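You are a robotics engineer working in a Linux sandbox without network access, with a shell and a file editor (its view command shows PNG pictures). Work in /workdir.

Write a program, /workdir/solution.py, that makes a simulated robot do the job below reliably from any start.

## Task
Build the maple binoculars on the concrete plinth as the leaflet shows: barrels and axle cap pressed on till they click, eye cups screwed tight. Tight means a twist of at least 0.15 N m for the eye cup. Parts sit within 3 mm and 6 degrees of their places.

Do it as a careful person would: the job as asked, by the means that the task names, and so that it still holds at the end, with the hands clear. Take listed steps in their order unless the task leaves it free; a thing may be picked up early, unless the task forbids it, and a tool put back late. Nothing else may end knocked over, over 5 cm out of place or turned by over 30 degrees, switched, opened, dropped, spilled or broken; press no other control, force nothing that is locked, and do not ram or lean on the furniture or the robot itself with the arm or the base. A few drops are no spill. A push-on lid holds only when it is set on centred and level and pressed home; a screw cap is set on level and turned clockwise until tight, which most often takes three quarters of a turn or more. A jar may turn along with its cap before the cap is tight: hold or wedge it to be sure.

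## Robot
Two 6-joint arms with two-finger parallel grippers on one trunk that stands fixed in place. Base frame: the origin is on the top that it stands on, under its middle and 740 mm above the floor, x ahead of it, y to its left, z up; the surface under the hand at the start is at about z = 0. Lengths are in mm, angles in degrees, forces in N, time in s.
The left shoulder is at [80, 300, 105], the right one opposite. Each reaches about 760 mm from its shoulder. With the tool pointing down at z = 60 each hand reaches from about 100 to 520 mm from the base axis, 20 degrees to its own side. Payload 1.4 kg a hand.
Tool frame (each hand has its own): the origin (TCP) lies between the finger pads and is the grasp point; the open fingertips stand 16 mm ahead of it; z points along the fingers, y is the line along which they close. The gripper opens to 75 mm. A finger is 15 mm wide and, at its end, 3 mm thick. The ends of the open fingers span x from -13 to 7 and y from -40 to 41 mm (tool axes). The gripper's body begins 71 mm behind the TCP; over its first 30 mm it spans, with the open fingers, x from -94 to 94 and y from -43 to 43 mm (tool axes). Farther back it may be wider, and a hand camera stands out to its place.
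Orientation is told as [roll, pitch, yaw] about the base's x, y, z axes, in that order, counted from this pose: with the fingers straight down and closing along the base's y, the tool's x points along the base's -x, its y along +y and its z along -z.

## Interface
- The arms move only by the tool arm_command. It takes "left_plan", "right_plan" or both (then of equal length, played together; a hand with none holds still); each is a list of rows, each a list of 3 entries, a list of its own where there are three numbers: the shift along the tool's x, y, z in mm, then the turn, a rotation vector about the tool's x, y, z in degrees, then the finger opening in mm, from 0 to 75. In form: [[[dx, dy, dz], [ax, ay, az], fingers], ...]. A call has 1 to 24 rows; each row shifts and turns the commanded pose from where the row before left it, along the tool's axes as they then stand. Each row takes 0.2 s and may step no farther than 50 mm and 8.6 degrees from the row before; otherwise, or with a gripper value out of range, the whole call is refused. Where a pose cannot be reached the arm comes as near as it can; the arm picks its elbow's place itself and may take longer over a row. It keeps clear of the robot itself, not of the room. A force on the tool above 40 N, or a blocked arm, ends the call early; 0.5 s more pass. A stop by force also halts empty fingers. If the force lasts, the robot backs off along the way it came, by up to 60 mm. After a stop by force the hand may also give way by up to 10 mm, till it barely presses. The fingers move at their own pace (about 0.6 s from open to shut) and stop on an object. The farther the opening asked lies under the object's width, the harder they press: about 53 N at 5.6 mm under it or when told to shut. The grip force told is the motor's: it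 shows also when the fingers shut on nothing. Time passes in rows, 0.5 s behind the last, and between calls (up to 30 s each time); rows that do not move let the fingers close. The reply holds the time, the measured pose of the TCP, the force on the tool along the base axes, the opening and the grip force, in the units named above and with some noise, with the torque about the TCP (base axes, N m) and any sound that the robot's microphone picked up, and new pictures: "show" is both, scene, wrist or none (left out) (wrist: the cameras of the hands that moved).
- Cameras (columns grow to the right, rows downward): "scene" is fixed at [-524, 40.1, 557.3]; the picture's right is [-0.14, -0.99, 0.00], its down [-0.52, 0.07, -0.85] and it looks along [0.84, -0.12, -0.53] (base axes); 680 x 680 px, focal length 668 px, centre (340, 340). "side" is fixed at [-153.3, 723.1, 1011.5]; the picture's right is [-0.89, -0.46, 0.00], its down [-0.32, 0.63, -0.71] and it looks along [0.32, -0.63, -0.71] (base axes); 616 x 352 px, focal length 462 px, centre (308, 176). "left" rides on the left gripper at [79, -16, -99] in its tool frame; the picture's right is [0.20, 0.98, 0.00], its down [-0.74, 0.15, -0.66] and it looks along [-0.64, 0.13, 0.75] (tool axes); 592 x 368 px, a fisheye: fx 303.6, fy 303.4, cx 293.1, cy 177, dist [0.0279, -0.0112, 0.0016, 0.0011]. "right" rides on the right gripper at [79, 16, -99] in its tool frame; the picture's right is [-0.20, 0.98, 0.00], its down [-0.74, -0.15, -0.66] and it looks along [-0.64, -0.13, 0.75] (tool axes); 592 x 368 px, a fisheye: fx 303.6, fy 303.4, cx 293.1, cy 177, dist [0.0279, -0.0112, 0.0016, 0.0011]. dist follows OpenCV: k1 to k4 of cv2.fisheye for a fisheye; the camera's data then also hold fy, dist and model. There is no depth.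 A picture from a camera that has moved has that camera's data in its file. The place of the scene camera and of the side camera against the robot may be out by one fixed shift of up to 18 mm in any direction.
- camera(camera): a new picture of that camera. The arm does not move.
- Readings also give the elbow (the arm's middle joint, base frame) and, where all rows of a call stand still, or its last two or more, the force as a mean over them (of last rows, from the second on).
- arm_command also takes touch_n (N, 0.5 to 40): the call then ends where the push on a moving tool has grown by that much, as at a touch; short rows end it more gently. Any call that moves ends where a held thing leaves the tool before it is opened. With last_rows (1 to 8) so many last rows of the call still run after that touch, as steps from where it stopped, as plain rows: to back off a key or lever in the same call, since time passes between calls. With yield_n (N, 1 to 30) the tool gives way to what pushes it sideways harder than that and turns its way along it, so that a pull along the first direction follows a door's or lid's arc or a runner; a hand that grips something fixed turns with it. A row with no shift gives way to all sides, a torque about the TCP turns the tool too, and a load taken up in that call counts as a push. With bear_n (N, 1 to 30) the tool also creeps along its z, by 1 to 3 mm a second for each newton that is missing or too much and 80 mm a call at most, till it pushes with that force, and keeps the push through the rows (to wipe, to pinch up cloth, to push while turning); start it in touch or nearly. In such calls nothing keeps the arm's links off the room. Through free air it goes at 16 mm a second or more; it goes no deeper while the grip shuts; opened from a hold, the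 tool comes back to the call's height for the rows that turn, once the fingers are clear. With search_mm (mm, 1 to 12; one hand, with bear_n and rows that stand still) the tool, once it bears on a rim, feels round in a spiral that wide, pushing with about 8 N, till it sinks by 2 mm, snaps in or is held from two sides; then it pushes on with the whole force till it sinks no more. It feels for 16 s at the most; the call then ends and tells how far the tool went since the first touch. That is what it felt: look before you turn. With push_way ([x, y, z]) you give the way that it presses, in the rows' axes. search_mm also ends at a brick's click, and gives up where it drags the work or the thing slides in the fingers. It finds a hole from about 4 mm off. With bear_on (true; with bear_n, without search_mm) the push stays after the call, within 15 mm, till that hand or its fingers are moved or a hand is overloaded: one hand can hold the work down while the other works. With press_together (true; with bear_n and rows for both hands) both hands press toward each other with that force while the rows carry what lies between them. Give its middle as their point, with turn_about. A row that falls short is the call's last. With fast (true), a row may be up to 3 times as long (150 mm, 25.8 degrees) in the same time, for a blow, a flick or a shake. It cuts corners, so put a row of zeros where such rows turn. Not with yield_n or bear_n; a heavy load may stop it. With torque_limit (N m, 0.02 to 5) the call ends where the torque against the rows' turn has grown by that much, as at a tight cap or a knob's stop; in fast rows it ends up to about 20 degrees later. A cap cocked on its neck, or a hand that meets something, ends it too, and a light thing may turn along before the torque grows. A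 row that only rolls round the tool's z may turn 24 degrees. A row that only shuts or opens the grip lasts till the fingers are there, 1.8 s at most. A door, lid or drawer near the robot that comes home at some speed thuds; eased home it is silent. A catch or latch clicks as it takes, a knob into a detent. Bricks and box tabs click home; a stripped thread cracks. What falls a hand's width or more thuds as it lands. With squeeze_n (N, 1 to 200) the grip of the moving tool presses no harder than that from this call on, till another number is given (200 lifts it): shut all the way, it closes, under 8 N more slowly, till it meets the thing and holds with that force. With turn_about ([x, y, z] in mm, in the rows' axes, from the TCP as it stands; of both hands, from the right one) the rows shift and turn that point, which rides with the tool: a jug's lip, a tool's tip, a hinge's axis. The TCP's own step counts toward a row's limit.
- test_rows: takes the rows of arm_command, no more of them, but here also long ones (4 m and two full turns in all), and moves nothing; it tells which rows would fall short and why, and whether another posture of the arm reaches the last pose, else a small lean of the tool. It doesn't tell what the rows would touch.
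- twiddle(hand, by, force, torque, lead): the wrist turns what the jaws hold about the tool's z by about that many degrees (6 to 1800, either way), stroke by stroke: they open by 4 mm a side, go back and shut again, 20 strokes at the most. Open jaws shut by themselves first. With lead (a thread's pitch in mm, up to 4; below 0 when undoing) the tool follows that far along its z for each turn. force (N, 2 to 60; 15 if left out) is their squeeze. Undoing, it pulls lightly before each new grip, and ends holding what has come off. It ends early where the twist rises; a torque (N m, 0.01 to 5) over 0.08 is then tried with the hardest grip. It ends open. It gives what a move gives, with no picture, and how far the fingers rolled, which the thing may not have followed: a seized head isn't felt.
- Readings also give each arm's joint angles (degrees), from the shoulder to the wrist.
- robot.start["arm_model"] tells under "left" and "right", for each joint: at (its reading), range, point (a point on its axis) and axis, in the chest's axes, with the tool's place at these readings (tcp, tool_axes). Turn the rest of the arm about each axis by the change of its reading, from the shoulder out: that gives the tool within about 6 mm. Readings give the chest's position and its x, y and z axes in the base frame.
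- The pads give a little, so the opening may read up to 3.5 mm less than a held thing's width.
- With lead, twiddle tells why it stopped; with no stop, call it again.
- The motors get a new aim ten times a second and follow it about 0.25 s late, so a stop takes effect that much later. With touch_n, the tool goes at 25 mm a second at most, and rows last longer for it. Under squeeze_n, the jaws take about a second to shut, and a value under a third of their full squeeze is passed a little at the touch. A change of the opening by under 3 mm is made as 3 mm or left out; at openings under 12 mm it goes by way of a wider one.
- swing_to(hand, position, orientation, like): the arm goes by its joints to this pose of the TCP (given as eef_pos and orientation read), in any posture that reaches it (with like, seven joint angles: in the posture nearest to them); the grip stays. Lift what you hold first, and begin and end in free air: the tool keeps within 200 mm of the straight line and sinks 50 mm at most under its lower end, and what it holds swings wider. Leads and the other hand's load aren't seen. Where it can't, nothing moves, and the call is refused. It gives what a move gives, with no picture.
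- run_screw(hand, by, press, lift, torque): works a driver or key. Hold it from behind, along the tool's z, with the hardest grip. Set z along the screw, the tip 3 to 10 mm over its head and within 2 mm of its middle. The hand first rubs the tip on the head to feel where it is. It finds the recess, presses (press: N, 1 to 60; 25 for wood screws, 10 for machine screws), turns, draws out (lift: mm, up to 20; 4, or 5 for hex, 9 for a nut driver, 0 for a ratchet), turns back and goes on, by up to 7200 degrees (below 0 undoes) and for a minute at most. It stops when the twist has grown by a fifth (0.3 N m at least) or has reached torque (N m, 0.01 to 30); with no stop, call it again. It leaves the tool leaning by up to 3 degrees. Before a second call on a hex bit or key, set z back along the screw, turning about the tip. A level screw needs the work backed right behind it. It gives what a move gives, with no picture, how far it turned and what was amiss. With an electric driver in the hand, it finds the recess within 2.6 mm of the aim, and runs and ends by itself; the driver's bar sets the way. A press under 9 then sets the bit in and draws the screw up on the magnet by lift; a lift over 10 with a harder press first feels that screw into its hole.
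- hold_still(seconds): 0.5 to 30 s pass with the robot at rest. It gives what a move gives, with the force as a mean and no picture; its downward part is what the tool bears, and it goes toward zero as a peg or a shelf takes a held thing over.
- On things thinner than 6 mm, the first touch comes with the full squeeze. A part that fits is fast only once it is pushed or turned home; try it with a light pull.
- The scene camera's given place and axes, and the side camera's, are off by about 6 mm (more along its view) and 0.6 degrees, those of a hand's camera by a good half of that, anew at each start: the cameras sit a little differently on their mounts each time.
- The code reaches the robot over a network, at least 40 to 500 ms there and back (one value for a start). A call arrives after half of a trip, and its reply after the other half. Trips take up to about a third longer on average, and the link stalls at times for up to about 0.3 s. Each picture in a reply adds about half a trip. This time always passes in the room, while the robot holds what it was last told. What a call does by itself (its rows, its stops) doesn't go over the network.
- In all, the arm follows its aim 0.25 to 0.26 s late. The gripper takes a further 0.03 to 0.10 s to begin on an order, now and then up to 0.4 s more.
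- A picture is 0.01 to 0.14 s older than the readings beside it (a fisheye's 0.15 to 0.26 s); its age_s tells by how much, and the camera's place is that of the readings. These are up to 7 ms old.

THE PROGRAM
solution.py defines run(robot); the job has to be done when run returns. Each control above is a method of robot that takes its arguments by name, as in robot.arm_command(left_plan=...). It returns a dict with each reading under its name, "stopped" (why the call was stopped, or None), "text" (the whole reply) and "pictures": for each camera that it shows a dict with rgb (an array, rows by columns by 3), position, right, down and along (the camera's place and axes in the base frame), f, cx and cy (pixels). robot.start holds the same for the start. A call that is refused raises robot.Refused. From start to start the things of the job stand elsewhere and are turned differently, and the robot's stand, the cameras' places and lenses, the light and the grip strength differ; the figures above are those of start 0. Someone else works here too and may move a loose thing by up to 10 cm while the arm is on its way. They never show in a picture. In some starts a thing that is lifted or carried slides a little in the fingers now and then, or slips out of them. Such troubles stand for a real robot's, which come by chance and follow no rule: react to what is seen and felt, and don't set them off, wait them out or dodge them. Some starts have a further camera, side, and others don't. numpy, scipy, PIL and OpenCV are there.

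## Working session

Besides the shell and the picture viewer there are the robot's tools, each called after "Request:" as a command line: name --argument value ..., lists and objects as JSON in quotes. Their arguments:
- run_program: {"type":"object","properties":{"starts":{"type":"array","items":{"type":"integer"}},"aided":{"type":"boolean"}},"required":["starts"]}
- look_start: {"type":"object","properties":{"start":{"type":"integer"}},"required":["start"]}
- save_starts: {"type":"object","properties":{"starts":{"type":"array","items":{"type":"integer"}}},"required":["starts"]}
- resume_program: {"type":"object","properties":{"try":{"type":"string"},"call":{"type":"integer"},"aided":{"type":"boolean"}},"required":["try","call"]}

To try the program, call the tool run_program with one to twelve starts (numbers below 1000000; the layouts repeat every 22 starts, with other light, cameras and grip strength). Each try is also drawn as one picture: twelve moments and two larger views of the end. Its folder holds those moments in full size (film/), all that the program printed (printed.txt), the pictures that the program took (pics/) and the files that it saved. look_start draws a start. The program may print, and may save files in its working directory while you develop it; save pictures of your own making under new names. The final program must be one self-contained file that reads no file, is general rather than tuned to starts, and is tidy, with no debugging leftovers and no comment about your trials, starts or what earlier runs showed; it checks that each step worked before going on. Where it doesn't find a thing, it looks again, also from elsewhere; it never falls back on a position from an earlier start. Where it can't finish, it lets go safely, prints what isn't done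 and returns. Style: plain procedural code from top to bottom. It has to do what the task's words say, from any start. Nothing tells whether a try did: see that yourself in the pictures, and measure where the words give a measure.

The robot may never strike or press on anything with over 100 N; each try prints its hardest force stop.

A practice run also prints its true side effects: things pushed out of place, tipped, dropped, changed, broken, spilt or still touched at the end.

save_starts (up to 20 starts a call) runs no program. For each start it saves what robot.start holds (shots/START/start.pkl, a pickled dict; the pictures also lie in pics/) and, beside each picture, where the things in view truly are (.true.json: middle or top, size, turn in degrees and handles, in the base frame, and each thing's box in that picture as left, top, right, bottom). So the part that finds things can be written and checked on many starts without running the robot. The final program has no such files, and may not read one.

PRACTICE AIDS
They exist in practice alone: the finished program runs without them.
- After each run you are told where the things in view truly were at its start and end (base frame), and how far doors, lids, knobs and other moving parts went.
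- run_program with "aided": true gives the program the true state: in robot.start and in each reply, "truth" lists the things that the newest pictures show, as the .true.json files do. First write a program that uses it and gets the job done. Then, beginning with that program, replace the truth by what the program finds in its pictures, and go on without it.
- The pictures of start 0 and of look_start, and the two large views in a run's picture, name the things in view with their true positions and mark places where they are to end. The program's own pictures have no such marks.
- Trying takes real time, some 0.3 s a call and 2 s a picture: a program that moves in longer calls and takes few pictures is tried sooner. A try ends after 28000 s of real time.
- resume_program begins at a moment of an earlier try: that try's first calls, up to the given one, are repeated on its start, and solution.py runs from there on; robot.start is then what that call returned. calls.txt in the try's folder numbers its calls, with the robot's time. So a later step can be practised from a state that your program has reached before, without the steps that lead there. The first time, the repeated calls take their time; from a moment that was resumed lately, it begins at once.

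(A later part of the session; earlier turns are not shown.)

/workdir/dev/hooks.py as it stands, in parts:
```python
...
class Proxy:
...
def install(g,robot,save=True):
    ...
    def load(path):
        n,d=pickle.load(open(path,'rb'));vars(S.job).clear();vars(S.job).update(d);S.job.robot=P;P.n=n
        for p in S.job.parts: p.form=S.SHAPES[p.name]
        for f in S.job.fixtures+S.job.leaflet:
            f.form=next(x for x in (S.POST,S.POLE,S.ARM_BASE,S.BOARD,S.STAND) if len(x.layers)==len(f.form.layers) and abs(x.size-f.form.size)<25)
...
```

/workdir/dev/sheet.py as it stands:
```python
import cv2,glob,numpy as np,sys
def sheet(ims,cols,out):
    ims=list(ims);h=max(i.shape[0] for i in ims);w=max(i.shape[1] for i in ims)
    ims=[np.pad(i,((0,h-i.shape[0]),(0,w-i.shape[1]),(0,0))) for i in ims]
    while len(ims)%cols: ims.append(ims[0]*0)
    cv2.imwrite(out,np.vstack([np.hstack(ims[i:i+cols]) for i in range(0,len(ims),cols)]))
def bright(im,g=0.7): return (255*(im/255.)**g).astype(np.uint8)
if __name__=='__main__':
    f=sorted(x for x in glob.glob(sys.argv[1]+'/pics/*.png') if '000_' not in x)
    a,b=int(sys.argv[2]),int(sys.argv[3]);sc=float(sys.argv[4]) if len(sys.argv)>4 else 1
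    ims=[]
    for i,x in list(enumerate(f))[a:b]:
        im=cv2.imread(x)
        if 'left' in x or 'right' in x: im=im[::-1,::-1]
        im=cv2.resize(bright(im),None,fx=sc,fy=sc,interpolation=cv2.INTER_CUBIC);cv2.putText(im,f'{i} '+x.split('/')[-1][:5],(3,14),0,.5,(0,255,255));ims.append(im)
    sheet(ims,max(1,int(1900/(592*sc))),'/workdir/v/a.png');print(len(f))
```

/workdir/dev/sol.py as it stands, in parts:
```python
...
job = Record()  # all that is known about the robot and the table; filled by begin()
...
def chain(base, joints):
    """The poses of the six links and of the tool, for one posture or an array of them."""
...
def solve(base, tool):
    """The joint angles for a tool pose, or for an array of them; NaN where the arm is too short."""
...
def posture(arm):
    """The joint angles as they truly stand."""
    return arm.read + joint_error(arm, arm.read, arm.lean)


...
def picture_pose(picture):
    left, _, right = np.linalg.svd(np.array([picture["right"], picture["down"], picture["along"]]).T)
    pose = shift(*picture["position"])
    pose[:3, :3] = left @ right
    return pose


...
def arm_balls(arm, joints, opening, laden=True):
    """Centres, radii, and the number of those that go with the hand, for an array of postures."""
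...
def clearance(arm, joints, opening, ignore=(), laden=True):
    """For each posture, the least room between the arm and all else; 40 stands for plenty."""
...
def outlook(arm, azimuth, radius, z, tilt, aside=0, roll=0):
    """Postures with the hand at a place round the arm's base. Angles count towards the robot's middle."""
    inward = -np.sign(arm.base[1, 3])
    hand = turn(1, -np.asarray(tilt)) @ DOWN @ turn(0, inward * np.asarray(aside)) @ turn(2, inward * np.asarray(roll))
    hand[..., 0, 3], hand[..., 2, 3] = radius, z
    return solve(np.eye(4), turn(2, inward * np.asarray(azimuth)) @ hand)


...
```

```bash
cd /workdir && cat src/5_move.py src/6_survey.py src/9_run.py
```

```text
# ---------------------------------------------------------------- keeping clear

BOARD_WIDTH, BOARD_LENGTH, BOARD_LEAN = 422, 303, 30
BOARD = shape("grey", [solid(0, BOARD_LENGTH + 4, 1, x=(0, 30), y=BOARD_WIDTH / 2)])
STAND = shape("grey", [solid(0, 60, 1, x=(40, 192), y=BOARD_WIDTH / 2), solid(60, 200, 1, x=(120, 192), y=BOARD_WIDTH / 2)])
POST = shape("grey", [solid(0, 40, 54), solid(40, 90, 44)])
POLE = shape("grey", [solid(0, 600, 30)])
ARM_BASE = shape("grey", [solid(0, 6, 5, x=(-45, 45), y=100), solid(6, 150, 50)])
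OWN_CIRCLE = 300  # no wall stands this near to an arm's base
TALLEST_PART = 78
ROOM = 14  # kept round the hand and what it carries on their way


def fixture(form, pose):
    return Record(form=form, pose=pose, holder=None)


def held_by(arm):
    return next((part for part in job.parts if part.holder is arm), None)


def arm_balls(arm, joints, opening, laden=True):
    """Centres, radii, and the number of those that go with the hand, for an array of postures."""
    poses = chain(true_base(arm), joints)
    hand = arm.balls[:, :4] + np.outer(arm.balls[:, 4], [0, opening / 2, 0, 0])
    part = held_by(arm)
    if part and laden:
        hand = np.vstack([hand, np.c_[apply(mount(arm) @ part.pose, part.form.balls[:, :3]), part.form.balls[:, 3]]])
    groups = [(6, hand)] + list(LINK_BALLS.items())
    return (np.concatenate([apply(poses[:, link], balls[:, :3]) for link, balls in groups], 1),
            np.concatenate([balls[:, 3] for _, balls in groups]), len(hand))


def clearance(arm, joints, opening, ignore=(), laden=True):
    """For each posture, the least room between the arm and all else; 40 stands for plenty."""
    centres, radii, in_hand = arm_balls(arm, joints, opening, laden)
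    floor = TALLEST_PART if job.searching else 0
    room = np.minimum(centres[..., 2] - floor - radii + np.where(radii < 6, 4, 0), 40)
    to_wall = (job.walls[:, 2] - centres[..., :2] @ job.walls[:, :2].T).min(-1)
    room = np.minimum(room, np.maximum(to_wall, OWN_CIRCLE - norm(centres[..., :2] - arm.base[:2, 3], axis=-1)) - radii)
    own = centres[:, :in_hand, None] - centres[:, None, in_hand:in_hand + len(LINK_BALLS[1]):2]
    room[:, :in_hand] = np.minimum(room[:, :in_hand], norm(own, axis=-1).min(-1) - radii[:in_hand] - 45)
    squares = (centres ** 2).sum(-1)
    for thing in job.parts + job.fixtures + job.leaflet:
        if thing.holder or any(thing is other for other in ignore):
            continue
        middle = apply(thing.pose, thing.form.middle)
        near = squares - 2 * centres @ middle + middle @ middle < (thing.form.size + radii + 30) ** 2
        if thing.form is ARM_BASE and norm(thing.pose[:3, 3] - arm.base[:3, 3]) < 1:
            near[:, in_hand:] = False
        if near.any():
            distance = distance_to(thing.form.layers, apply(inv(thing.pose), centres[near]))
            room[near] = np.minimum(room[near], distance - radii[np.nonzero(near)[1]])
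    other = other_arm(arm)
    far, far_radii, _ = arm_balls(other, posture(other)[None], other.width)
    far, far_radii, big = far[0, far_radii > 8], far_radii[far_radii > 8], radii > 3
    apart = np.sqrt(np.abs(squares[:, big, None] - 2 * centres[:, big] @ far.T + (far ** 2).sum(1))) - far_radii
    room[:, big] = np.minimum(room[:, big], apart.min(-1) - radii[big] - 25)
    return room.min(1)


def other_arm(arm):
    return next(other for other in job.arms.values() if other is not arm)


STRIDE = np.array([3.5, 3.5, 3.5, 6, 6, 7.5])  # degrees of each joint for a row


def between(start, end, pace=1.0):
    """The postures from start (left out) to end, at most pace strides apart."""
    count = int(np.abs((end - start) / STRIDE).max() / pace) + 1
    return np.linspace(start, end, count + 1)[1:]


def route(arm, goal, opening):
    """Postures that lead from the present one to the goal without touching anything."""
    start = posture(arm)
    at_ends = clearance(arm, np.array([start, goal]), opening)

    def clear(a, b):
        for pace in (2, 0.35):
            path = between(a, b, pace)
            off_ends = [np.abs((path - end) / STRIDE).max(1) for end in (start, goal)]
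            need = np.min([np.full(len(path), ROOM)] + [room - 2 + off for room, off in zip(at_ends, off_ends)], 0)
            if (clearance(arm, path, opening) < need).any():
                return False
        return True

    if clear(start, goal):
        return [goal]
    leaving, arriving = [], []
    for scatter in (1, 2, 4, 7):
        share = job.random.uniform(-0.1, 1.1, (150, 1)).clip(0, 1)
        stops = start + share * (goal - start) + scatter * (
            job.random.normal(size=(150, 6)) * [3, 5, 5, 6, 5, 8] + [0, -5, 0, 0, 0, 0])
        stops = stops[slack(arm, stops) > 4]
        stops = stops[clearance(arm, stops, opening) > ROOM + 5] if len(stops) else stops
        for stop in sorted(stops, key=lambda s: norm((s - start) / STRIDE) + norm((s - goal) / STRIDE))[:25]:
            from_start, to_goal = clear(start, stop), clear(stop, goal)
            if from_start and to_goal:
                return [stop, goal]
            leaving += [stop] * from_start
            arriving += [stop] * to_goal
        pairs = sorted(itertools.product(leaving, arriving), key=lambda pair: norm((pair[0] - pair[1]) / STRIDE))
        for first, second in pairs[:25]:
            if clear(first, second):
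                return [first, second, goal]
    raise Trouble(f"the {arm.name} arm finds no free way")


# ---------------------------------------------------------------- moving

# A joint with friction trails its command by this much when it goes down (first row) or up.
LAG = np.array([[-0.4, -0.9, -1.35, -1.2, -1.1, -0.75], [0.45, 1.15, 0.8, 1.1, 1.1, 0.95]])


def reading(reply, arm):
    roll, pitch, yaw = reply[arm.name + "_orientation"]
    return shift(*reply[arm.name + "_eef_pos"]) @ turn(2, yaw) @ turn(1, pitch) @ turn(0, roll) @ DOWN


def take_readings(reply):
    for arm in job.arms.values():
        read = solve(arm.base, reading(reply, arm))
        if np.isfinite(read).all():
            arm.read = read
        arm.width = reply[arm.name + "_gripper_width"]
        if arm.aim is not None:
            arm.lean = np.clip((arm.aim - arm.read - arm.lag.mean(0)) / (0.4 * np.ptp(arm.lag, axis=0)), -1, 1)
    return reply


def anchor(arm):
    """Rows count from the commanded pose, which is unknown after a stop: this sets it where the arm stands."""
    pose = chain(arm.base, arm.read)[6]
    level = pose @ DOWN
    angles = [np.arctan2(level[2, 1], level[2, 2]), -np.arcsin(level[2, 0]), np.arctan2(level[1, 0], level[0, 0])]
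    arm.aim = arm.read.copy()
    take_readings(job.robot.swing_to(hand=arm.name, position=pose[:3, 3].tolist(),
                                     orientation=(np.array(angles) / DEG).tolist()))


def command(arm, aims, **options):
    """Plays commanded joint angles as rows. Gives the reply; where it ended early, arm.aim is None."""
    poses = [chain(arm.base, arm.aim)[6]]
    for start, end in zip([arm.aim] + aims, aims):
        step = gap(poses[-1], chain(arm.base, end)[6])
        count = int(max(norm(step[:3]) / 42, norm(step[3:]) / 8)) + 1
        poses += list(chain(arm.base, np.linspace(start, end, count + 1)[1:])[:, 6])
    steps = [inv(a) @ b for a, b in zip(poses, poses[1:])]
    rows = [[step[:3, 3].tolist(), rotvec(step).tolist(), arm.opening] for step in steps]
    arm.aim = aims[-1].copy()
    for first in range(0, len(rows), 24):
        reply = job.robot.arm_command(**{arm.name + "_plan": rows[first:first + 24]}, **options)
        if reply["stopped"] or any("out of reach" in key for key in reply):
            arm.aim = None
            return take_readings(reply)
    return take_readings(reply)


def drive(arm, path, **options):
    """Moves through true postures, leading each joint by its lag."""
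    if arm.aim is None:
        anchor(arm)
    joints, start, aims = np.arange(6), posture(arm), []
    trail, before, way = arm.aim - arm.read, start, np.zeros(6)
    for point in path:
        moving = np.abs(point - before) > 0.02
        way, before = np.where(moving, np.sign(point - before), way), np.where(moving, point, before)
        trail = np.where(way == 0, trail, arm.lag[(way > 0).astype(int), joints])
        read = before - joint_error(arm, before, np.where(way == 0, arm.lean, way))
        aims.append(np.clip(read + trail, LOWEST + 0.2, HIGHEST - 0.2))
    return command(arm, aims + aims[-1:], **options), way


def free_move(arm, path):
    """A move that meets nothing, and so shows how far the joints lag."""
    reply, way = drive(arm, path)
    if arm.aim is None:
        raise Trouble(f"the {arm.name} arm was stopped on its way")
    for j in np.flatnonzero(way):
        row = int(way[j] > 0)
        arm.lag[row, j] += 0.25 * np.clip(arm.aim[j] - arm.read[j] - arm.lag[row, j], -0.4, 0.4)
    return reply


def travel(arm, goal):
    path, start = [], posture(arm)
    for stop in route(arm, goal, max(arm.width, 0 if held_by(arm) else arm.opening)):
        ease = np.linspace(0, 1, int(1.4 * len(between(start, stop))) + 2)[1:, None]
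        path += list(start + (stop - start) * (1 - np.cos(np.pi * ease)) / 2)
        start = stop
    free_move(arm, path)


def straight(arm, tool, pace=10):
    """The postures on the straight way to a tool pose, pace mm apart."""
    start = tool_pose(arm)
    step = gap(start, tool)
    count = int(max(norm(step[:3]), 2 * norm(step[3:])) / pace) + 1
    path = solve(true_base(arm), np.array([nudge(start, step * (k + 1) / count) for k in range(count)]))
    if slack(arm, path).min() < -1:
        raise Trouble(f"the {arm.name} arm cannot go straight there")
    return path


def set_fingers(arm, opening, squeeze=200):
    if arm.aim is None:
        anchor(arm)
    arm.opening = float(np.clip(opening, 0, 75))
    return command(arm, [arm.aim], squeeze_n=squeeze)


def look(arm):
    """Takes a picture with the hand's camera and learns all that it shows."""
    view = new_view(job.robot.camera(camera=arm.name)["pictures"][arm.name], arm.name)
    arm.read = view.read
    absorb(view)
    if lacking():
        discover(view)
    return view


# ---------------------------------------------------------------- the table

CELL = 8
CELL_AXES = np.arange(-300, 1100, CELL), np.arange(-1000, 900, CELL)
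CELLS = grid(*CELL_AXES, [0])
MAP_SHAPE = tuple(len(axis) for axis in CELL_AXES)


def cell_colours(view, z=0):
    """The colour that each cell of the table shows at the height z (-1 if it is not in view), and its pixel."""
    pixels = project(view, apply(inv(view.pose), CELLS + z * UP))
    open_to = within(view, pixels, 2) & (sample(view.hand, pixels) == 0)
    return np.where(open_to, sample(view.colours, pixels).astype(int), -1), pixels


def bare_cells(view):
    colours, pixels = cell_colours(view)
    plain = cv2.erode((view.colours == COLOUR_INDEX["table"]).astype(np.uint8), np.ones((3, 3)))
    return (colours >= 0) & (sample(plain, pixels) > 0) & (norm(CELLS - view.pose[:3, 3], axis=1) < 4 * view.pose[2, 3])


def map_table(views):
    """Outlines the table top. Its sides that face away from the robot count as walls."""
    bare = np.any([bare_cells(view) for view in views], 0).reshape(MAP_SHAPE).astype(np.uint8)
    _, labels, sizes, _ = cv2.connectedComponentsWithStats(cv2.morphologyEx(bare, cv2.MORPH_OPEN, np.ones((4, 4))))
    cells = CELLS[((labels > 0) & (sizes[labels, 4] > 0.1 * sizes[1:, 4].max())).ravel(), :2]
    sides = ConvexHull(cells).equations
    job.inland = -(CELLS[:, :2] @ sides[:, :2].T + sides[:, 2]).max(1)
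    job.walls = sides[sides[:, 0] > -0.3] * [1, 1, -1] + [0, 0, 30]


def board_pose(x, y, yaw):
    return shift(x, y) @ turn(2, yaw) @ turn(1, BOARD_LEAN)


def find_leaflet(views):
    """Places the leaflet's board where the pictures show white on it and bare table round its foot."""
    def evidence(z):
        white, bare = np.zeros((2, len(CELLS)), np.float32)
        for view in views:
            colours, pixels = cell_colours(view, z)
            bright = 2 * np.log(sample(view.tone[..., 1], pixels)) > view.light + 0.25
            white += (colours > 0) & (colours <= COLOUR_INDEX["concrete"]) & bright
            bare += colours == COLOUR_INDEX["table"]
        return (np.minimum(white, 3) / 3 - 3 * np.minimum(bare, 2) / 2).reshape(MAP_SHAPE), np.minimum(bare, 1).reshape(MAP_SHAPE)

    across = np.linspace(-0.48, 0.48, 13) * BOARD_WIDTH
    probes = [(evidence(z)[0], grid([z * np.tan(BOARD_LEAN * DEG) + 4], across)) for z in (10, 60, 120, 190, 250)]
    around = np.vstack([grid([-8, -24], across), grid([10, 40], np.array([-1, 1]) * (BOARD_WIDTH / 2 + 12))])
    probes.append((evidence(0)[1], around))
    best = (-np.inf, None)
    for yaw in np.arange(-80, 80, 1.5):
        score = np.zeros(MAP_SHAPE, np.float32)
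        for image, points in probes:
            for step in np.round(points @ turn(2, yaw)[:2, :2].T / CELL).astype(int):
                score += np.roll(image, -step, (0, 1))
        score = np.where(job.inland > 0, score.ravel(), -np.inf)
        if score.max() > best[0]:
            best = (score.max(), (*CELLS[score.argmax(), :2], yaw))
    x, y, yaw = best[1]
    job.leaflet = [fixture(BOARD, board_pose(x, y, yaw)), fixture(STAND, shift(x, y) @ turn(2, yaw))]


def open_cells(margin, ignore=()):
    """The cells of the table top that lie at least this far from its edge and from all that stands on it."""
    cells = job.inland > margin
    for thing in job.parts + job.fixtures + job.leaflet:
        if not thing.holder and not any(thing is other for other in ignore):
            for z in (5, 25):
                cells[cells] = distance_to(thing.form.layers, apply(inv(thing.pose), CELLS[cells] + z * UP)) > margin
    return cells


# ---------------------------------------------------------------- looking round

def outlook(arm, azimuth, radius, z, tilt, aside=0, roll=0):
    """Postures with the hand at a place round the arm's base. Angles count towards the robot's middle."""
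    inward = -np.sign(arm.base[1, 3])
    hand = turn(1, -np.asarray(tilt)) @ DOWN @ turn(0, inward * np.asarray(aside)) @ turn(2, inward * np.asarray(roll))
    hand[..., 0, 3], hand[..., 2, 3] = radius, z
    return solve(np.eye(4), turn(2, inward * np.asarray(azimuth)) @ hand)


def park(arm):
    """Draws the arm back over its own base."""
    goal = outlook(arm, 0, 150, 165, 5)
    if np.abs(goal - posture(arm)).max() > 3:
        travel(arm, goal)


def draw_back(arm):
    """The first move, when nothing is known of the room: straight back towards the base."""
    goal = np.r_[posture(arm)[0], outlook(arm, 0, 150, 165, 5)[1:]]
    free_move(arm, between(posture(arm), goal))


def look_round(arm):
    """Pictures from close to the arm's base, turned every way so that its errors show."""
    views = []
    for place in ((25, 175, 160, 5, 0, 0), (40, 190, 190, 20, 10, 15), (60, 165, 150, 0, 0, -15),
                  (80, 200, 200, 25, -10, 10), (50, 215, 230, 35, 15, 40), (30, 160, 150, 0, -20, -35),
                  (5, 140, 135, -10, 0, 0), (-10, 210, 220, 30, 0, -25), (-40, 170, 170, 10, 15, 20)):
        goal = outlook(arm, *place)
        if slack(arm, goal) > 2 and clearance(arm, goal[None], 75)[0] > ROOM:
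            travel(arm, goal)
            views.append(look(arm))
    park(arm)
    return views


def survey():
    """Learns each arm's errors on its own map of the parts, then makes one map from all the pictures."""
    views = []
    for arm in job.arms.values():
        draw_back(arm)
    for arm in job.arms.values():
        views += look_round(arm)
        for part in list(job.parts):
            forget(part)
    job.doubt *= 2
    for view in views + views:
        absorb(view)
        discover(view)
    map_table(views + [new_view(picture, name) for name, picture in job.robot.start["pictures"].items()
                       if name not in job.arms])
    find_leaflet(views)
    search(views=views)


def best_outlook(weights):
    """The arm and free posture from which a picture shows most of the weighted cells well."""
    chosen = np.flatnonzero(weights > 0.02 * weights.max())
    chosen = job.random.choice(chosen, min(len(chosen), 250), replace=False)
    found = []
    for arm in job.arms.values():
        places = grid(np.arange(-75, 110, 15), np.arange(130, 660, 55), (125, 170, 230), (-15, 5, 25, 45), (0,), (-45, 0, 45))
        goals = outlook(arm, *places.T)
        goals = goals[slack(arm, goals) > 4]
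        cameras = tool_pose(arm, goals) @ mount(arm)
        seen = apply(inv(cameras), CELLS[chosen])
        gain = (well_seen(arm.view, seen) * weights[chosen]).sum(1) * (cameras[:, 2, 3] > 130)
        order = np.argsort(-gain)[:400]
        order = order[clearance(arm, goals[order], 75) > 20][:4]
        found += [(gain[i], arm, goals[i]) for i in order]
    return sorted(found, key=lambda entry: -entry[0])


def well_seen(view, seen):
    """How good a picture gives of points in the camera's axes, from 0 to 1."""
    pixels = project(view, seen)
    open_to = within(view, pixels, 25) & (sample(cv2.dilate(view.hand, np.ones((31, 31))), pixels) == 0)
    return open_to * np.clip((400 - norm(seen, axis=-1)) / 150, 0, 1)


def search(near=None, views=(), tries=30):
    """Looks wherever the table has not been seen bare, starting near a place, till no part is lacking."""
    interest = np.ones(len(CELLS)) if near is None else np.exp(-norm(CELLS[:, :2] - near[:2], axis=1) / 80)
    interest *= np.min([norm(CELLS - arm.base[:3, 3], axis=1) for arm in job.arms.values()], 0) < 780
    job.searching = True
    for _ in range(tries):
        for view in views:
            interest *= np.where(bare_cells(view), 0.03, 1 - 0.7 * well_seen(view, apply(inv(view.pose), CELLS)))
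        if not lacking():
            break
        views = []
        for _, arm, goal in best_outlook(interest * open_cells(12)):
            try:
                take_over(arm)
                set_fingers(arm, 75)
                travel(arm, goal)
            except Trouble:
                continue
            views = [look(arm)]
            break
    job.searching = False
    if lacking():
        raise Trouble("not found: " + ", ".join(lacking()))


def take_over(arm):
    """Gets the other arm out of the way of this one."""
    if job.working is not arm:
        park(other_arm(arm))
    job.working = arm


# ---------------------------------------------------------------- the job

MOST_PARTS = 20


def begin(robot):
    start = robot.start
    vars(job).clear()
    vars(job).update(robot=robot, arms={}, parts=[], leaflet=[], dropped=set(), table_colour={}, working=None,
                     walls=np.array([[1.0, 0, -2000]]), searching=True,
                     doubt=np.zeros((72 + 6 * MOST_PARTS,) * 2), random=np.random.default_rng(0))
    job.fixtures = [fixture(POST, shift()), fixture(POLE, shift(z=55) @ turn(1, -19))]
    for i, (name, y) in enumerate((("right", -300), ("left", 300))):
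        model = start["arm_model"][name]
        left, _, right = np.linalg.svd(np.array(model["tool_axes"]).T)
        tool = shift(*model["tcp"]) @ shift(z=105.1)
        tool[:3, :3] = left @ right
        camera = inv(tool) @ picture_pose(start["pictures"][name])
        arm = Record(name=name, base=shift(60, y), mount=camera, balls=hand_balls(camera[:3, 3]),
                     slot=slice(36 * i, 36 * i + 36), error=ERROR_MEAN.copy(), lag=LAG.copy(), aim=None,
                     lean=np.zeros(6), opening=75.0)
        set_doubt(arm.slot, ERROR_SPREAD)
        job.arms[name] = arm
        job.fixtures.append(fixture(ARM_BASE, arm.base))
    take_readings(start)
    for arm in job.arms.values():
        arm.view = new_view(start["pictures"][arm.name], arm.name)
```

```bash
cd /workdir && cat dev/hooks.py dev/t_survey.py build.py dev/dv.py
```

```text
"""Development hooks: wraps functions of the solution's namespace for logging. Not part of the final program."""
import sys,pickle,time,json,os,traceback;sys.path.insert(0,'/workdir/dev')
from dv import *
import types
class NS:
    def __init__(s,g): s.__dict__=g
class Proxy:
    def __init__(s,robot): s._r=robot;s.start=robot.start;s.n=0;s.pics=0;s.clock=robot.start.get('clock',0);s.last=robot.start;s.rgb=None
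    def __getattr__(s,name):
        f=getattr(s._r,name)
        def call(**kw):
            s.n+=1;r=f(**kw)
            if 'clock' in r: s.clock=r['clock'];s.last=r
            if name=='camera': s.pics+=1;s.pic=list(r['pictures'].values())[0];s.rgb=s.pic['rgb'];s.truth=r.get('truth')
            ex=[l for l in r['text'].split('\n') if l and not l.startswith(('left_','right_','clock','chest','right joints','left joints','picture','Picture'))]
            if name not in('camera',) and (ex or r['stopped']): print('   #%d %s:'%(s.n,name),r['stopped'] or '',' | '.join(ex)[:300])
            return r
        return call
def install(g,robot,save=True):
    S=NS(g);P=Proxy(robot);t0=time.time();H=types.SimpleNamespace(S=S,P=P,tag='',looks=0,verbose=True)
    def say(*a): print('[%d %.0fs]'%(P.n,P.clock),*a,flush=True)
    H.say=say
    def snap(name):
        d={k:v for k,v in vars(S.job).items() if k!='robot'}
        pickle.dump((P.n,d),open(f'state_{name}.pkl','wb'))
    H.snap=snap
    look=g['look']
    def look2(arm,*a,**k):
        H.looks+=1
        if save:
            pre=dict(arm=arm.name,lean=arm.lean,width=arm.width,errors={n:a_.error.copy() for n,a_ in S.job.arms.items()},doubt=S.job.doubt.astype(np.float32),call=P.n+1,
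                     parts=[{**vars(p),'form':None,'holder':p.holder and p.holder.name,'on':None} for p in S.job.parts],mounts={n:a_.mount for n,a_ in S.job.arms.items()})
        v=look(arm,*a,**k)
        if save:
            os.makedirs('ov',exist_ok=True);pre['pic']={k:x for k,x in P.pic.items() if k!='rgb'};pre['png']=cv2.imencode('.png',P.rgb)[1];pre['truth']=P.truth
            pickle.dump(pre,open('ov/%04d.pkl'%P.n,'wb'))
            im=overlay(S,v,P.rgb,1.5);cv2.putText(im,'%d %s %s'%(P.n,arm.name,H.tag),(3,14),0,.5,(0,255,255));cv2.imwrite('ov/%04d.jpg'%P.n,im,[1,90])
        if H.verbose: say('look',arm.name[0],len(S.job.parts),' '.join('%s%d:%.0f'%(q.name.split()[-1][:4],q.number,100*v.seen[q.number].share) for q in S.job.parts if q.number in v.seen))
        return v
    g['look']=look2
    def parts():
        for q in sorted(S.job.parts,key=lambda q:q.name): w=S.world_pose(q);print('   ',q.number,q.name,w[:3,3],'slant %.1f'%S.slant(w),'yaw %.0f'%S.heading(w[:,2 if S.slant(w)>45 else 0]),q.sightings)
    H.parts=parts
    def load(path):
        n,d=pickle.load(open(path,'rb'));vars(S.job).clear();vars(S.job).update(d);S.job.robot=P;P.n=n
        for p in S.job.parts: p.form=S.SHAPES[p.name]
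        for f in S.job.fixtures+S.job.leaflet:
            f.form=next(x for x in (S.POST,S.POLE,S.ARM_BASE,S.BOARD,S.STAND) if len(x.layers)==len(f.form.layers) and abs(x.size-f.form.size)<25)
    H.load=load
    return H
def run(robot):
    import sys,time;sys.path.insert(0,'/workdir/dev');import hooks
    H=hooks.install(globals(),robot);t=time.time()
    begin(H.P)
    try: survey()
    finally:
        H.snap('survey');H.parts()
        for a in job.arms.values(): print(a.name,a.error.reshape(6,6)[[0,1,2,3,5]].ravel(),'\n',a.lag)
        print('leaflet',job.leaflet[1].pose[:2,3],heading(job.leaflet[1].pose[:,0]),'looks',H.looks,'real',time.time()-t,'cpu',time.process_time())
#!/usr/bin/env python3
# usage: build.py [devtail.py]  -> solution.py (and dev/sol.py without the tail)
import glob,sys
src=''.join(open(f).read() for f in sorted(glob.glob('/workdir/src/[0-9]*.py')))
open('/workdir/dev/sol.py','w').write(src)
if len(sys.argv)>1:
    if sys.argv[1]=='final': open('/workdir/solution.py','w').write(src)
    else: open('/workdir/solution.py','w').write(src+''.join('\n\n'+open(f).read() for f in sys.argv[1:]))
print(len(src.split('\n')),'lines')
import sys,pickle,time,json,glob;sys.path.insert(0,'/workdir/dev')
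import numpy as np,cv2
from sheet import sheet,bright
np.set_printoptions(precision=2,suppress=True,linewidth=200)
def overlay(S,view,rgb,sc=1.5,crop=None,parts=None):
    im=cv2.resize(bright(rgb[...,::-1]),None,fx=sc,fy=sc,interpolation=cv2.INTER_CUBIC)
    for p in (parts or S.job.parts):
        if p.holder not in (None,view.arm) or not S.in_picture(view,p): continue
        A=S.seen_pose(view,p);P,_=S.visible_edges(view,p,A)
        for u in (S.project(view,S.apply(A,P))+.5)*sc-.5:
            im[min(int(u[1]+.5),im.shape[0]-1),min(int(u[0]+.5),im.shape[1]-1)]=(0,255,255) if p.number in view.seen else (255,0,255)
    for c in cv2.findContours(view.hand,cv2.RETR_LIST,cv2.CHAIN_APPROX_SIMPLE)[0]: cv2.polylines(im,[(c*sc).astype(np.int32)],True,(255,128,0))
    if crop: im=im[int(crop[1]*sc):int(crop[3]*sc),int(crop[0]*sc):int(crop[2]*sc)]
    return np.ascontiguousarray(im[::-1,::-1])
PAL=np.array([(60,140,60),(150,150,150),(200,230,230),(110,190,240),(30,60,130),(0,0,255),(255,80,0),(0,220,255),(160,120,60),(0,0,0)],np.uint8)
def cmap(view): return np.ascontiguousarray(PAL[view.colours][::-1,::-1])
def things(s):
    th={}
    for f in sorted(glob.glob(f'/workdir/shots/{s%22}/pics/*.true.json')):
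        for t in json.load(open(f))['things']: th[(t['name'],tuple(t['centre']))]=t
    return list(th.values())
```

```bash
cd /workdir && ls runs v pics start0/pics | head -100; cat runs/011_start9/printed.txt | head -90; cat runs/011_start9/calls.txt | head -70
```

```text
pics:

runs:
003_start0
004_start0
005_start0
006_start0
006_start4
007_start0
007_start3
007_start4
007_start9
008_start18
008_start9
009_start9
010_start9
011_start9

start0/pics:
000_left.json
000_left.png
000_right.json
000_right.png
000_scene.json
000_scene.png
000_side.json
000_side.png

v:
a.png
b.png
map.png
sc0.png
sc1.png
sc2.png
sc3.png
[6 12s] look r 9 plin0:87 hous1:94 hood2:77 barr3:86 yoke4:98 barr5:79 cup6:80 lens7:91 cup8:73
[8 15s] look r 9 plin0:98 hous1:93 barr3:86 yoke4:99 barr5:88 cup6:83 lens7:95 cup8:76
[10 19s] look r 9 plin0:92 hous1:92 hood2:76 barr3:80 yoke4:100 lens7:89
[12 21s] look r 10 plin0:93 hood2:76 yoke4:98 barr5:83 lens7:92 cup8:69 brid9:94
[14 25s] look r 11 plin0:97 hous1:95 barr3:85 yoke4:99 barr5:82 cup6:81 brid9:94 hous10:86
[17 32s] look r 11 plin0:96 barr3:91 yoke4:100 brid9:93
[19 37s] look r 12 barr3:83 cup6:92 eyep11:99
[22 43s] look l 9 plin0:83 barr1:75 hood2:71 hous3:55 lens4:92 eyep5:97 cup6:78 barr7:81 hous8:96
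[24 46s] look l 11 plin0:84 barr1:78 hood2:65 lens4:89 eyep5:100 cup6:85 barr7:82 hous8:89 hood9:71 yoke10:95
[26 50s] look l 11 plin0:76 barr1:89 hood2:65 eyep5:94 cup6:84 hood9:78
[28 52s] look l 13 plin0:88 hood2:70 lens4:90 eyep5:97 cup6:81 barr7:83 hous8:87 hood9:60 yoke10:97 brid11:90 lens12:77
[30 56s] look l 13 plin0:96 barr1:95 barr7:92 yoke10:97 brid11:88
[33 63s] look l 13 plin0:93 barr1:78 lens4:94 brid11:96
[35 67s] look l 13 barr1:90
   #39 arm_command:  the right forearm leant on something, up to 12 N
[40 85s] look l 15 plin0:81 yoke4:66 hood13:63
[46 105s] look l 15 
[51 118s] look r 16 plin0:99 barr3:94 yoke4:98 cup6:100 brid10:98 eyep12:96 ring15:93
[57 134s] look l 16 plin0:83 hood2:67 hood13:62 lens14:82
[61 145s] look l 17 ring16:91
[65 155s] look r 18 eyep12:97 cap17:81
    17 axle cap [ 403.75 -494.59   -0.01] slant 0.0 yaw 20 1
    3 barrel [ 414.69 -317.45   31.91] slant 101.6 yaw -153 21
    5 barrel [331.61 360.12  31.19] slant 100.9 yaw -69 20
    10 bridge [418.19 -12.14  -0.22] slant 0.1 yaw 83 22
    15 dioptre ring [ 499.75 -345.98   -0.  ] slant 0.0 yaw 1 1
    6 eye cup [ 293.61 -354.28   -0.07] slant 0.0 yaw -1 13
    8 eye cup [254.48 126.85  -0.02] slant 0.0 yaw -4 14
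    16 focus ring [458.36 121.04   0.  ] slant 0.0 yaw -4 1
    7 lens [285.61  59.14   0.24] slant 0.2 yaw 8 16
    14 lens [ 188.6  -275.9     0.12] slant 0.0 yaw 7 4
    2 lens hood [133.17  -7.57   0.09] slant 0.0 yaw 9 15
    13 lens hood [ 139.93 -132.83    0.02] slant 0.1 yaw 9 11
    9 long eyepiece [219.89 210.33   0.03] slant 0.1 yaw 14 13
    0 plinth [ 301.35 -118.74   -0.04] slant 0.1 yaw 92 27
    1 prism housing [ 268.93 -272.21   -0.01] slant 0.3 yaw -85 14
    11 prism housing [431.6  238.65  -0.03] slant 0.3 yaw -14 14
    12 short eyepiece [ 462.09 -454.09    0.01] slant 0.0 yaw 14 7
    4 yoke [ 418.2  -172.2    -0.11] slant 0.2 yaw 92 20
right [ 5.1   3.19 -0.62  0.02 -0.63 -0.   -0.16  0.13  0.28  0.01 -0.61  1.7   0.    0.02 -0.01  0.63  1.43  0.   -0.21 -0.03 -0.04 -0.12 -0.14 -0.23 -1.43 -0.32 -0.3  -0.05  0.42  0.04] 
 [[-0.37 -0.82 -1.3  -1.17 -1.11 -0.65]
 [ 0.49  1.04  0.95  0.95  1.18  0.73]]
left [-5.77 -4.19 -0.45 -0.51 -0.95 -0.    0.03  0.31 -0.2  -2.27 -2.69  4.12  0.    0.11  0.07  0.57  1.17 -0.   -0.34 -0.04  0.01 -0.14 -0.19 -0.22  0.59 -0.63 -2.88 -0.41 -0.19  0.11] 
 [[-0.51 -0.76 -1.03 -1.26 -0.88 -0.75]
 [ 0.57  0.87  1.08  0.87  0.89  0.73]]
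leaflet [508. -88.] -0.5 looks 20 real 101.3907482624054 cpu 8.058620889
1 0.8 s swing_to
2 4.4 s arm_command
3 5.2 s swing_to
4 8.8 s arm_command
5 11.9 s arm_command
6 12.0 s camera
7 15.3 s arm_command
8 15.4 s camera
9 19.0 s arm_command
10 19.1 s camera
11 21.4 s arm_command
12 21.5 s camera
13 25.3 s arm_command
14 25.4 s camera
15 31.0 s arm_command
16 32.2 s arm_command
17 32.2 s camera
18 36.6 s arm_command
19 36.6 s camera
20 40.1 s arm_command
21 43.3 s arm_command
22 43.4 s camera
23 46.4 s arm_command
24 46.5 s camera
25 49.9 s arm_command
26 50.0 s camera
27 52.3 s arm_command
28 52.3 s camera
29 56.1 s arm_command
30 56.2 s camera
31 61.7 s arm_command
32 62.9 s arm_command
33 62.9 s camera
34 67.4 s arm_command
35 67.5 s camera
36 71.0 s arm_command
37 74.5 s arm_command
38 80.1 s arm_command
39 85.3 s arm_command
40 85.3 s camera
41 86.4 s arm_command
42 92.2 s arm_command
43 97.5 s arm_command
44 102.9 s arm_command
45 104.9 s arm_command
46 104.9 s camera
47 110.6 s arm_command
48 113.7 s arm_command
49 114.5 s arm_command
50 118.3 s arm_command
51 118.3 s camera
52 122.0 s arm_command
53 122.8 s arm_command
54 128.2 s arm_command
55 133.6 s arm_command
56 134.3 s arm_command
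57 134.4 s camera
58 135.4 s arm_command
59 140.9 s arm_command
60 144.6 s arm_command
61 144.6 s camera
62 149.0 s arm_command
63 149.8 s arm_command
64 154.6 s arm_command
65 154.7 s camera
```

View /workdir/start0/pics/000_scene.png

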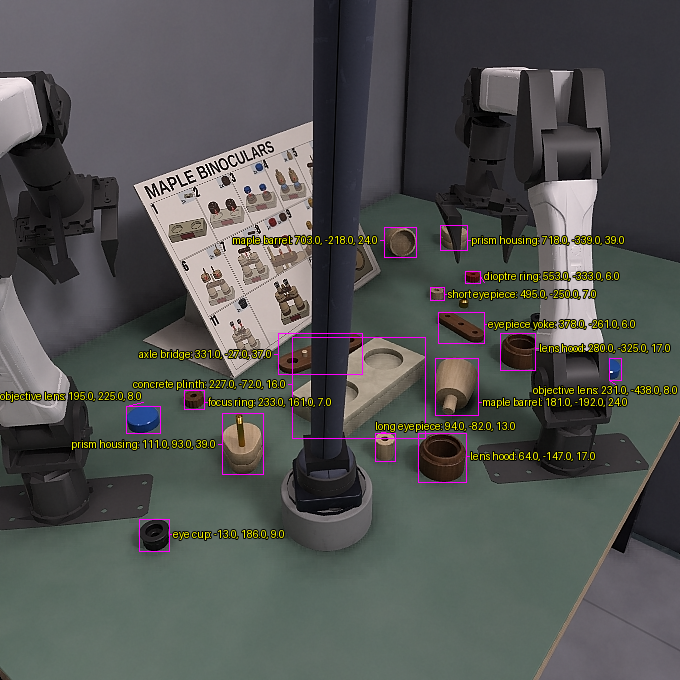

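```bash
cd /workdir && ls runs/011_start9 runs/011_start9/film runs/011_start9/ov; cat dev/sheet.py; cat dev/k.py | head -60; ls runs/00[3-8]*/pics | wc -l
```

```text
runs/011_start9:
calls.txt
film
film.png
ov
pics
printed.txt
solution.py
state_survey.pkl

runs/011_start9/film:
00_0s.png
01_12s.png
02_25s.png
03_43s.png
04_56s.png
05_67s.png
06_80s.png
07_92s.png
08_103s.png
09_128s.png
10_145s.png
11_155s.png

runs/011_start9/ov:
0006.jpg
0006.pkl
0008.jpg
0008.pkl
0010.jpg
0010.pkl
0012.jpg
0012.pkl
0014.jpg
0014.pkl
0017.jpg
0017.pkl
0019.jpg
0019.pkl
0022.jpg
0022.pkl
0024.jpg
0024.pkl
0026.jpg
0026.pkl
0028.jpg
0028.pkl
0030.jpg
0030.pkl
0033.jpg
0033.pkl
0035.jpg
0035.pkl
0040.jpg
0040.pkl
0046.jpg
0046.pkl
0051.jpg
0051.pkl
0057.jpg
0057.pkl
0061.jpg
0061.pkl
0065.jpg
0065.pkl
import cv2,glob,numpy as np,sys
def sheet(ims,cols,out):
    ims=list(ims);h=max(i.shape[0] for i in ims);w=max(i.shape[1] for i in ims)
    ims=[np.pad(i,((0,h-i.shape[0]),(0,w-i.shape[1]),(0,0))) for i in ims]
    while len(ims)%cols: ims.append(ims[0]*0)
    cv2.imwrite(out,np.vstack([np.hstack(ims[i:i+cols]) for i in range(0,len(ims),cols)]))
def bright(im,g=0.7): return (255*(im/255.)**g).astype(np.uint8)
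if __name__=='__main__':
    f=sorted(x for x in glob.glob(sys.argv[1]+'/pics/*.png') if '000_' not in x)
    a,b=int(sys.argv[2]),int(sys.argv[3]);sc=float(sys.argv[4]) if len(sys.argv)>4 else 1
    ims=[]
    for i,x in list(enumerate(f))[a:b]:
        im=cv2.imread(x)
        if 'left' in x or 'right' in x: im=im[::-1,::-1]
        im=cv2.resize(bright(im),None,fx=sc,fy=sc,interpolation=cv2.INTER_CUBIC);cv2.putText(im,f'{i} '+x.split('/')[-1][:5],(3,14),0,.5,(0,255,255));ims.append(im)
    sheet(ims,max(1,int(1900/(592*sc))),'/workdir/v/a.png');print(len(f))
import numpy as np, pickle, time, cv2
from scipy.spatial.transform import Rotation as Rot
np.set_printoptions(precision=1,suppress=True,linewidth=190)
R0=np.diag([-1.,1,-1])
def rpy(o): return Rot.from_euler('xyz',o,degrees=True).as_matrix()@R0
def torpy(R): return Rot.from_matrix(R@R0).as_euler('xyz',degrees=True)
def rv(v): return Rot.from_rotvec(v,degrees=True).as_matrix()
def torv(R): return Rot.from_matrix(R).as_rotvec(degrees=True)
def Rz(a): return rv([0,0,a])
def Ry(a): return rv([0,a,0])
def Rx(a): return rv([a,0,0])
BASE={'right':np.array([60,-300.,0]),'left':np.array([60,300.,0])}
SG={'right':1,'left':-1}
TO=np.array([44,0,166.3])
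L1=264.;L2=np.hypot(60,245.05);A2=np.degrees(np.arctan2(60,245.05))
def lim(h):
    return (np.array([-148 if h=='right' else -173,-88,2,-88,-88,-118.]),np.array([173 if h=='right' else 148,118,175,88,88,118.]))
def jq(h,j):
    s=SG[h];return np.array([s*j[0],j[1],j[3],j[4],s*(j[5]-90),s*j[6]])
def qj(h,q):
    s=SG[h];return [s*q[0],q[1],0.,q[2],q[3],s*q[4]+90,s*q[5]]
def fk(h,q,pts=False):
    R=Rz(q[0]);p2=BASE[h]+R@[20,0,105.1]
    R=R@Ry(q[1]);p3=p2+R@[0,0,264]
    R=R@Ry(q[2]);p4=p3+R@[-60,0,245.05]
    R=R@Ry(q[3]);p5=p4+R@[0,0,74]
    R=R@Rx(q[4])@Rz(q[5])
    if pts: return p2,p3,p4,p5,p5+R@TO,R
    return p5+R@TO,R
def ik(h,p,R):
    W=p-R@TO-BASE[h]
    a1=np.degrees(np.arctan2(W[1],W[0]))
    M=Rz(-a1)@R
    P=np.degrees(np.arctan2(M[0,2],M[2,2]))%360
    a5=np.degrees(np.arcsin(-np.clip(M[1,2],-1,1)));a6=np.degrees(np.arctan2(M[1,0],M[1,1]))
    r=np.hypot(W[0],W[1])-20-74*np.sin(np.radians(P));z=W[2]-105.1-74*np.cos(np.radians(P))
    d=np.hypot(r,z);c=(d*d-L1*L1-L2*L2)/(2*L1*L2)
    if abs(c)>1: return None
    e=np.arccos(c)
    q2=np.degrees(np.arctan2(r,z)-np.arctan2(L2*np.sin(e),L1+L2*c));q3=np.degrees(e)+A2
    return np.array([a1,q2,q3,P-q2-q3,a5,a6])
def margin(h,p,R):
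    q=ik(h,p,R)
    if q is None: return -99
    lo,hi=lim(h);lo[2]=A2+8
    return min((q-lo).min(),(hi-q).min())
class Arm:
    def __init__(s,robot,h,log):
        s.robot=robot;s.h=h;s.r=robot.start;s.log=log;s.p,s.R=s.meas();s.g=75;s.v=True
    def meas(s): return np.array(s.r[s.h+'_eef_pos']),rpy(s.r[s.h+'_orientation'])
    def q(s): return jq(s.h,s.r[s.h+'_joint angles'])
    def play(s,poses,g=None,**kw):
        if g is not None: s.g=g
        for i in range(0,len(poses),24):
            rows=[]
            for p,R in poses[i:i+24]:
                rows.append([[float(x) for x in s.R.T@(p-s.p)],[float(x) for x in torv(s.R.T@R)],s.g]);s.p,s.R=p,R
            k=dict(kw)
            if i+24<len(poses): k.pop('show',None)
            s.r=s.robot.arm_command(**{s.h+'_plan':rows},**k)
457
```

```bash
cd /workdir && cat shots/9/pics/000_scene.true.json | head -c 3000; ls shots/9/pics
```

```text
{"time_s": 0.0, "things": [{"name": "concrete plinth", "centre": [298.0, -125.0, 16.0], "size": [190.0, 91.0, 32.0], "yaw": -88.0, "tilt": 0, "foot_top_z": [0.0, 32.0], "box": [327, 353, 420, 435]}, {"name": "axle bridge", "centre": [416.0, -18.0, 37.0], "size": [146.0, 41.0, 74.0], "yaw": 83.0, "tilt": 0, "foot_top_z": [0.0, 74.0], "box": [219, 384, 267, 431]}, {"name": "eyepiece yoke", "centre": [416.0, -178.0, 6.0], "size": [94.0, 30.0, 11.0], "yaw": -88.0, "tilt": 0, "foot_top_z": [0.0, 11.0], "box": [318, 353, 338, 373]}, {"name": "lens hood", "centre": [131.0, -14.0, 17.0], "size": [56.0, 56.0, 33.0], "yaw": 30.0, "tilt": 0, "foot_top_z": [0.0, 33.0], "box": [413, 434, 457, 476]}, {"name": "objective lens", "centre": [283.0, 53.0, 8.0], "size": [41.0, 41.0, 15.0], "yaw": -167.0, "tilt": 0, "foot_top_z": [0.0, 15.0]}, {"name": "prism housing", "centre": [436.0, 231.0, 39.0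], "size": [60.0, 48.0, 78.0], "yaw": 166.0, "tilt": 0, "foot_top_z": [0.0, 78.0], "box": [108, 426, 152, 498]}, {"name": "lens hood", "centre": [138.0, -139.0, 17.0], "size": [56.0, 56.0, 33.0], "yaw": -56.0, "tilt": 0, "foot_top_z": [0.0, 33.0], "box": [449, 396, 490, 434]}, {"name": "objective lens", "centre": [186.0, -282.0, 8.0], "size": [41.0, 41.0, 15.0], "yaw": -150.0, "tilt": 0, "foot_top_z": [0.0, 15.0], "box": [465, 365, 492, 384]}, {"name": "prism housing", "centre": [267.0, -284.0, 39.0], "size": [60.0, 48.0, 78.0], "yaw": 95.0, "tilt": 0, "foot_top_z": [0.0, 78.0], "box": [416, 318, 447, 374]}, {"name": "long eyepiece", "centre": [217.0, 204.0, 13.0], "size": [24.0, 24.0, 26.0], "yaw": 43.0, "tilt": 0, "foot_top_z": [0.0, 26.0], "box": [274, 504, 294, 534]}, {"name": "short eyepiece", "centre": [460.0, -460.0, 7.0], "size": [24.0, 24.0, 14.0], "yaw": 70.0, "tilt": 0, "foot_top_z": [0.0, 14.0], "box": [374, 300, 387, 310]}, {"name": "dioptre ring", "centre": [498.0, -352.0, 6.0], "size": [27.0, 27.0, 12.0], "yaw": -89.0, "tilt": 0, "foot_top_z": [0.0, 12.0], "box": [325, 315, 340, 327]}, {"name": "focus ring", "centre": [459.0, 114.0, 7.0], "size": [27.0, 27.0, 13.0], "yaw": -157.0, "tilt": 0, "foot_top_z": [0.0, 13.0], "box": [166, 429, 187, 446]}, {"name": "maple barrel", "centre": [342.0, 319.0, 24.0], "size": [56.0, 56.0, 75.0], "yaw": -69.0, "tilt": 101, "foot_top_z": [-10.0, 59.0], "box": [98, 504, 158, 565]}, {"name": "eye cup", "centre": [252.0, 120.0, 9.0], "size": [31.0, 31.0, 18.0], "yaw": -127.0, "tilt": 0, "foot_top_z": [0.0, 18.0]}, {"name": "maple barrel", "centre": [380.0, -340.0, 24.0], "size": [56.0, 56.0, 75.0], "yaw": -153.0, "tilt": 101, "foot_top_z": [-10.0, 59.0], "box": [363, 307, 410, 341]}]}000_left.json
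000_left.png
000_left.true.json
000_right.json
000_right.png
000_right.true.json
000_scene.json
000_scene.png
000_scene.true.json
000_side.json
000_side.png
000_side.true.json
```

```bash
cd /workdir && cat > /tmp/a.py <<'E'
import sys;sys.path.insert(0,'/workdir/dev')
from dv import *
r='/workdir/runs/011_start9/'
sheet([cv2.imread(r+'film/'+f) for f in ('05_67s.png','06_80s.png','07_92s.png')]+[cv2.resize(cv2.imread(r+'ov/0040.jpg'),None,fx=.75,fy=.75)],2,'/workdir/v/a.png')
E
python3 /tmp/a.py
```

```text
(no output)
```

View /workdir/v/a.png

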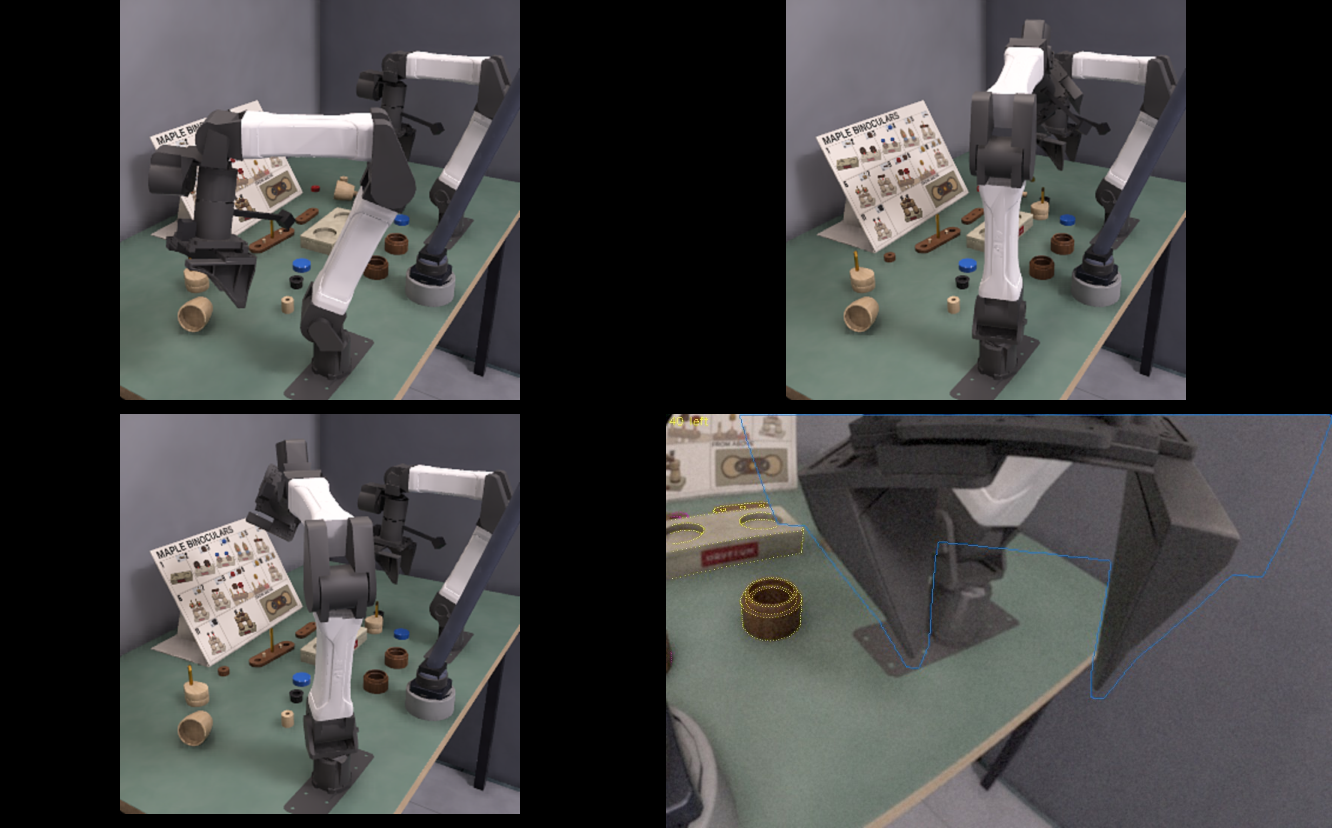

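```bash
cd /workdir && cat > /tmp/a.py <<'E'
import sys;sys.path.insert(0,'/workdir/dev')
from dv import *
import sol as S,hooks,types
class R: start={'clock':0}
H=hooks.install(vars(S),R())
H.load('/workdir/runs/011_start9/state_survey.pkl')
d=pickle.load(open('/workdir/runs/011_start9/ov/0040.pkl','rb'))
L,Rr=S.job.arms['left'],S.job.arms['right']
L.read=S.solve(L.base,S.picture_pose(d['pic'])@S.inv(L.mount));print(L.read)
Rr.read=S.outlook(Rr,0,150,165,5);print(Rr.read)
a,ra,_=S.arm_balls(L,S.posture(L)[None],75);b,rb,n=S.arm_balls(Rr,S.posture(Rr)[None],75)
D=np.linalg.norm(a[0][:,None]-b[0][None],axis=-1)-ra[:,None]-rb
i,j=np.unravel_index(D.argmin(),D.shape);print(D.min(),a[0,i],ra[i],b[0,j],rb[j],i,j,n)
print(S.chain(L.base,L.read)[:,:3,3]);print(S.chain(Rr.base,Rr.read)[:,:3,3])
print(S.clearance(L,S.posture(L)[None],75))
E
python3 /tmp/a.py; ls runs/011_start9/pics | head -5; python3 -c "
import cv2
print(cv2.imread('/workdir/runs/011_start9/film/06_80s.png').shape)"
```

```text
[-101.5    24.27   74.61   56.06    3.94  -45.27]
[  0.   -20.65 111.56  84.08  -0.     0.  ]
78.22630568927386 [ -42.49 -175.7   229.15] 24.0 [  30.71 -296.93  242.36] 40.0 81 103 101
[[  60.    300.      0.  ]
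 [  56.01  280.4   105.1 ]
 [  34.37  174.06  345.76]
 [ -15.75  -72.27  367.21]
 [ -22.   -102.98  300.18]
 [ -22.   -102.98  300.18]
 [ -71.98 -134.96  138.71]]
[[  60.   -300.      0.  ]
 [  80.   -300.    105.1 ]
 [ -13.09 -300.    352.14]
 [ 232.89 -300.    408.22]
 [ 239.34 -300.    334.5 ]
 [ 239.34 -300.    334.5 ]
 [ 210.   -300.    165.  ]]
[20.29]
000_left.json
000_left.png
000_right.json
000_right.png
000_scene.json
(400, 640, 3)
```

```bash
cd /workdir && cat > solution.py <<'E'
def run(robot):
    print(robot.start['text'])
    for c in ('scene','side','right','left'):
        try: robot.camera(camera=c)
        except Exception as e: print(e)
E
```

```text
(no output)
```

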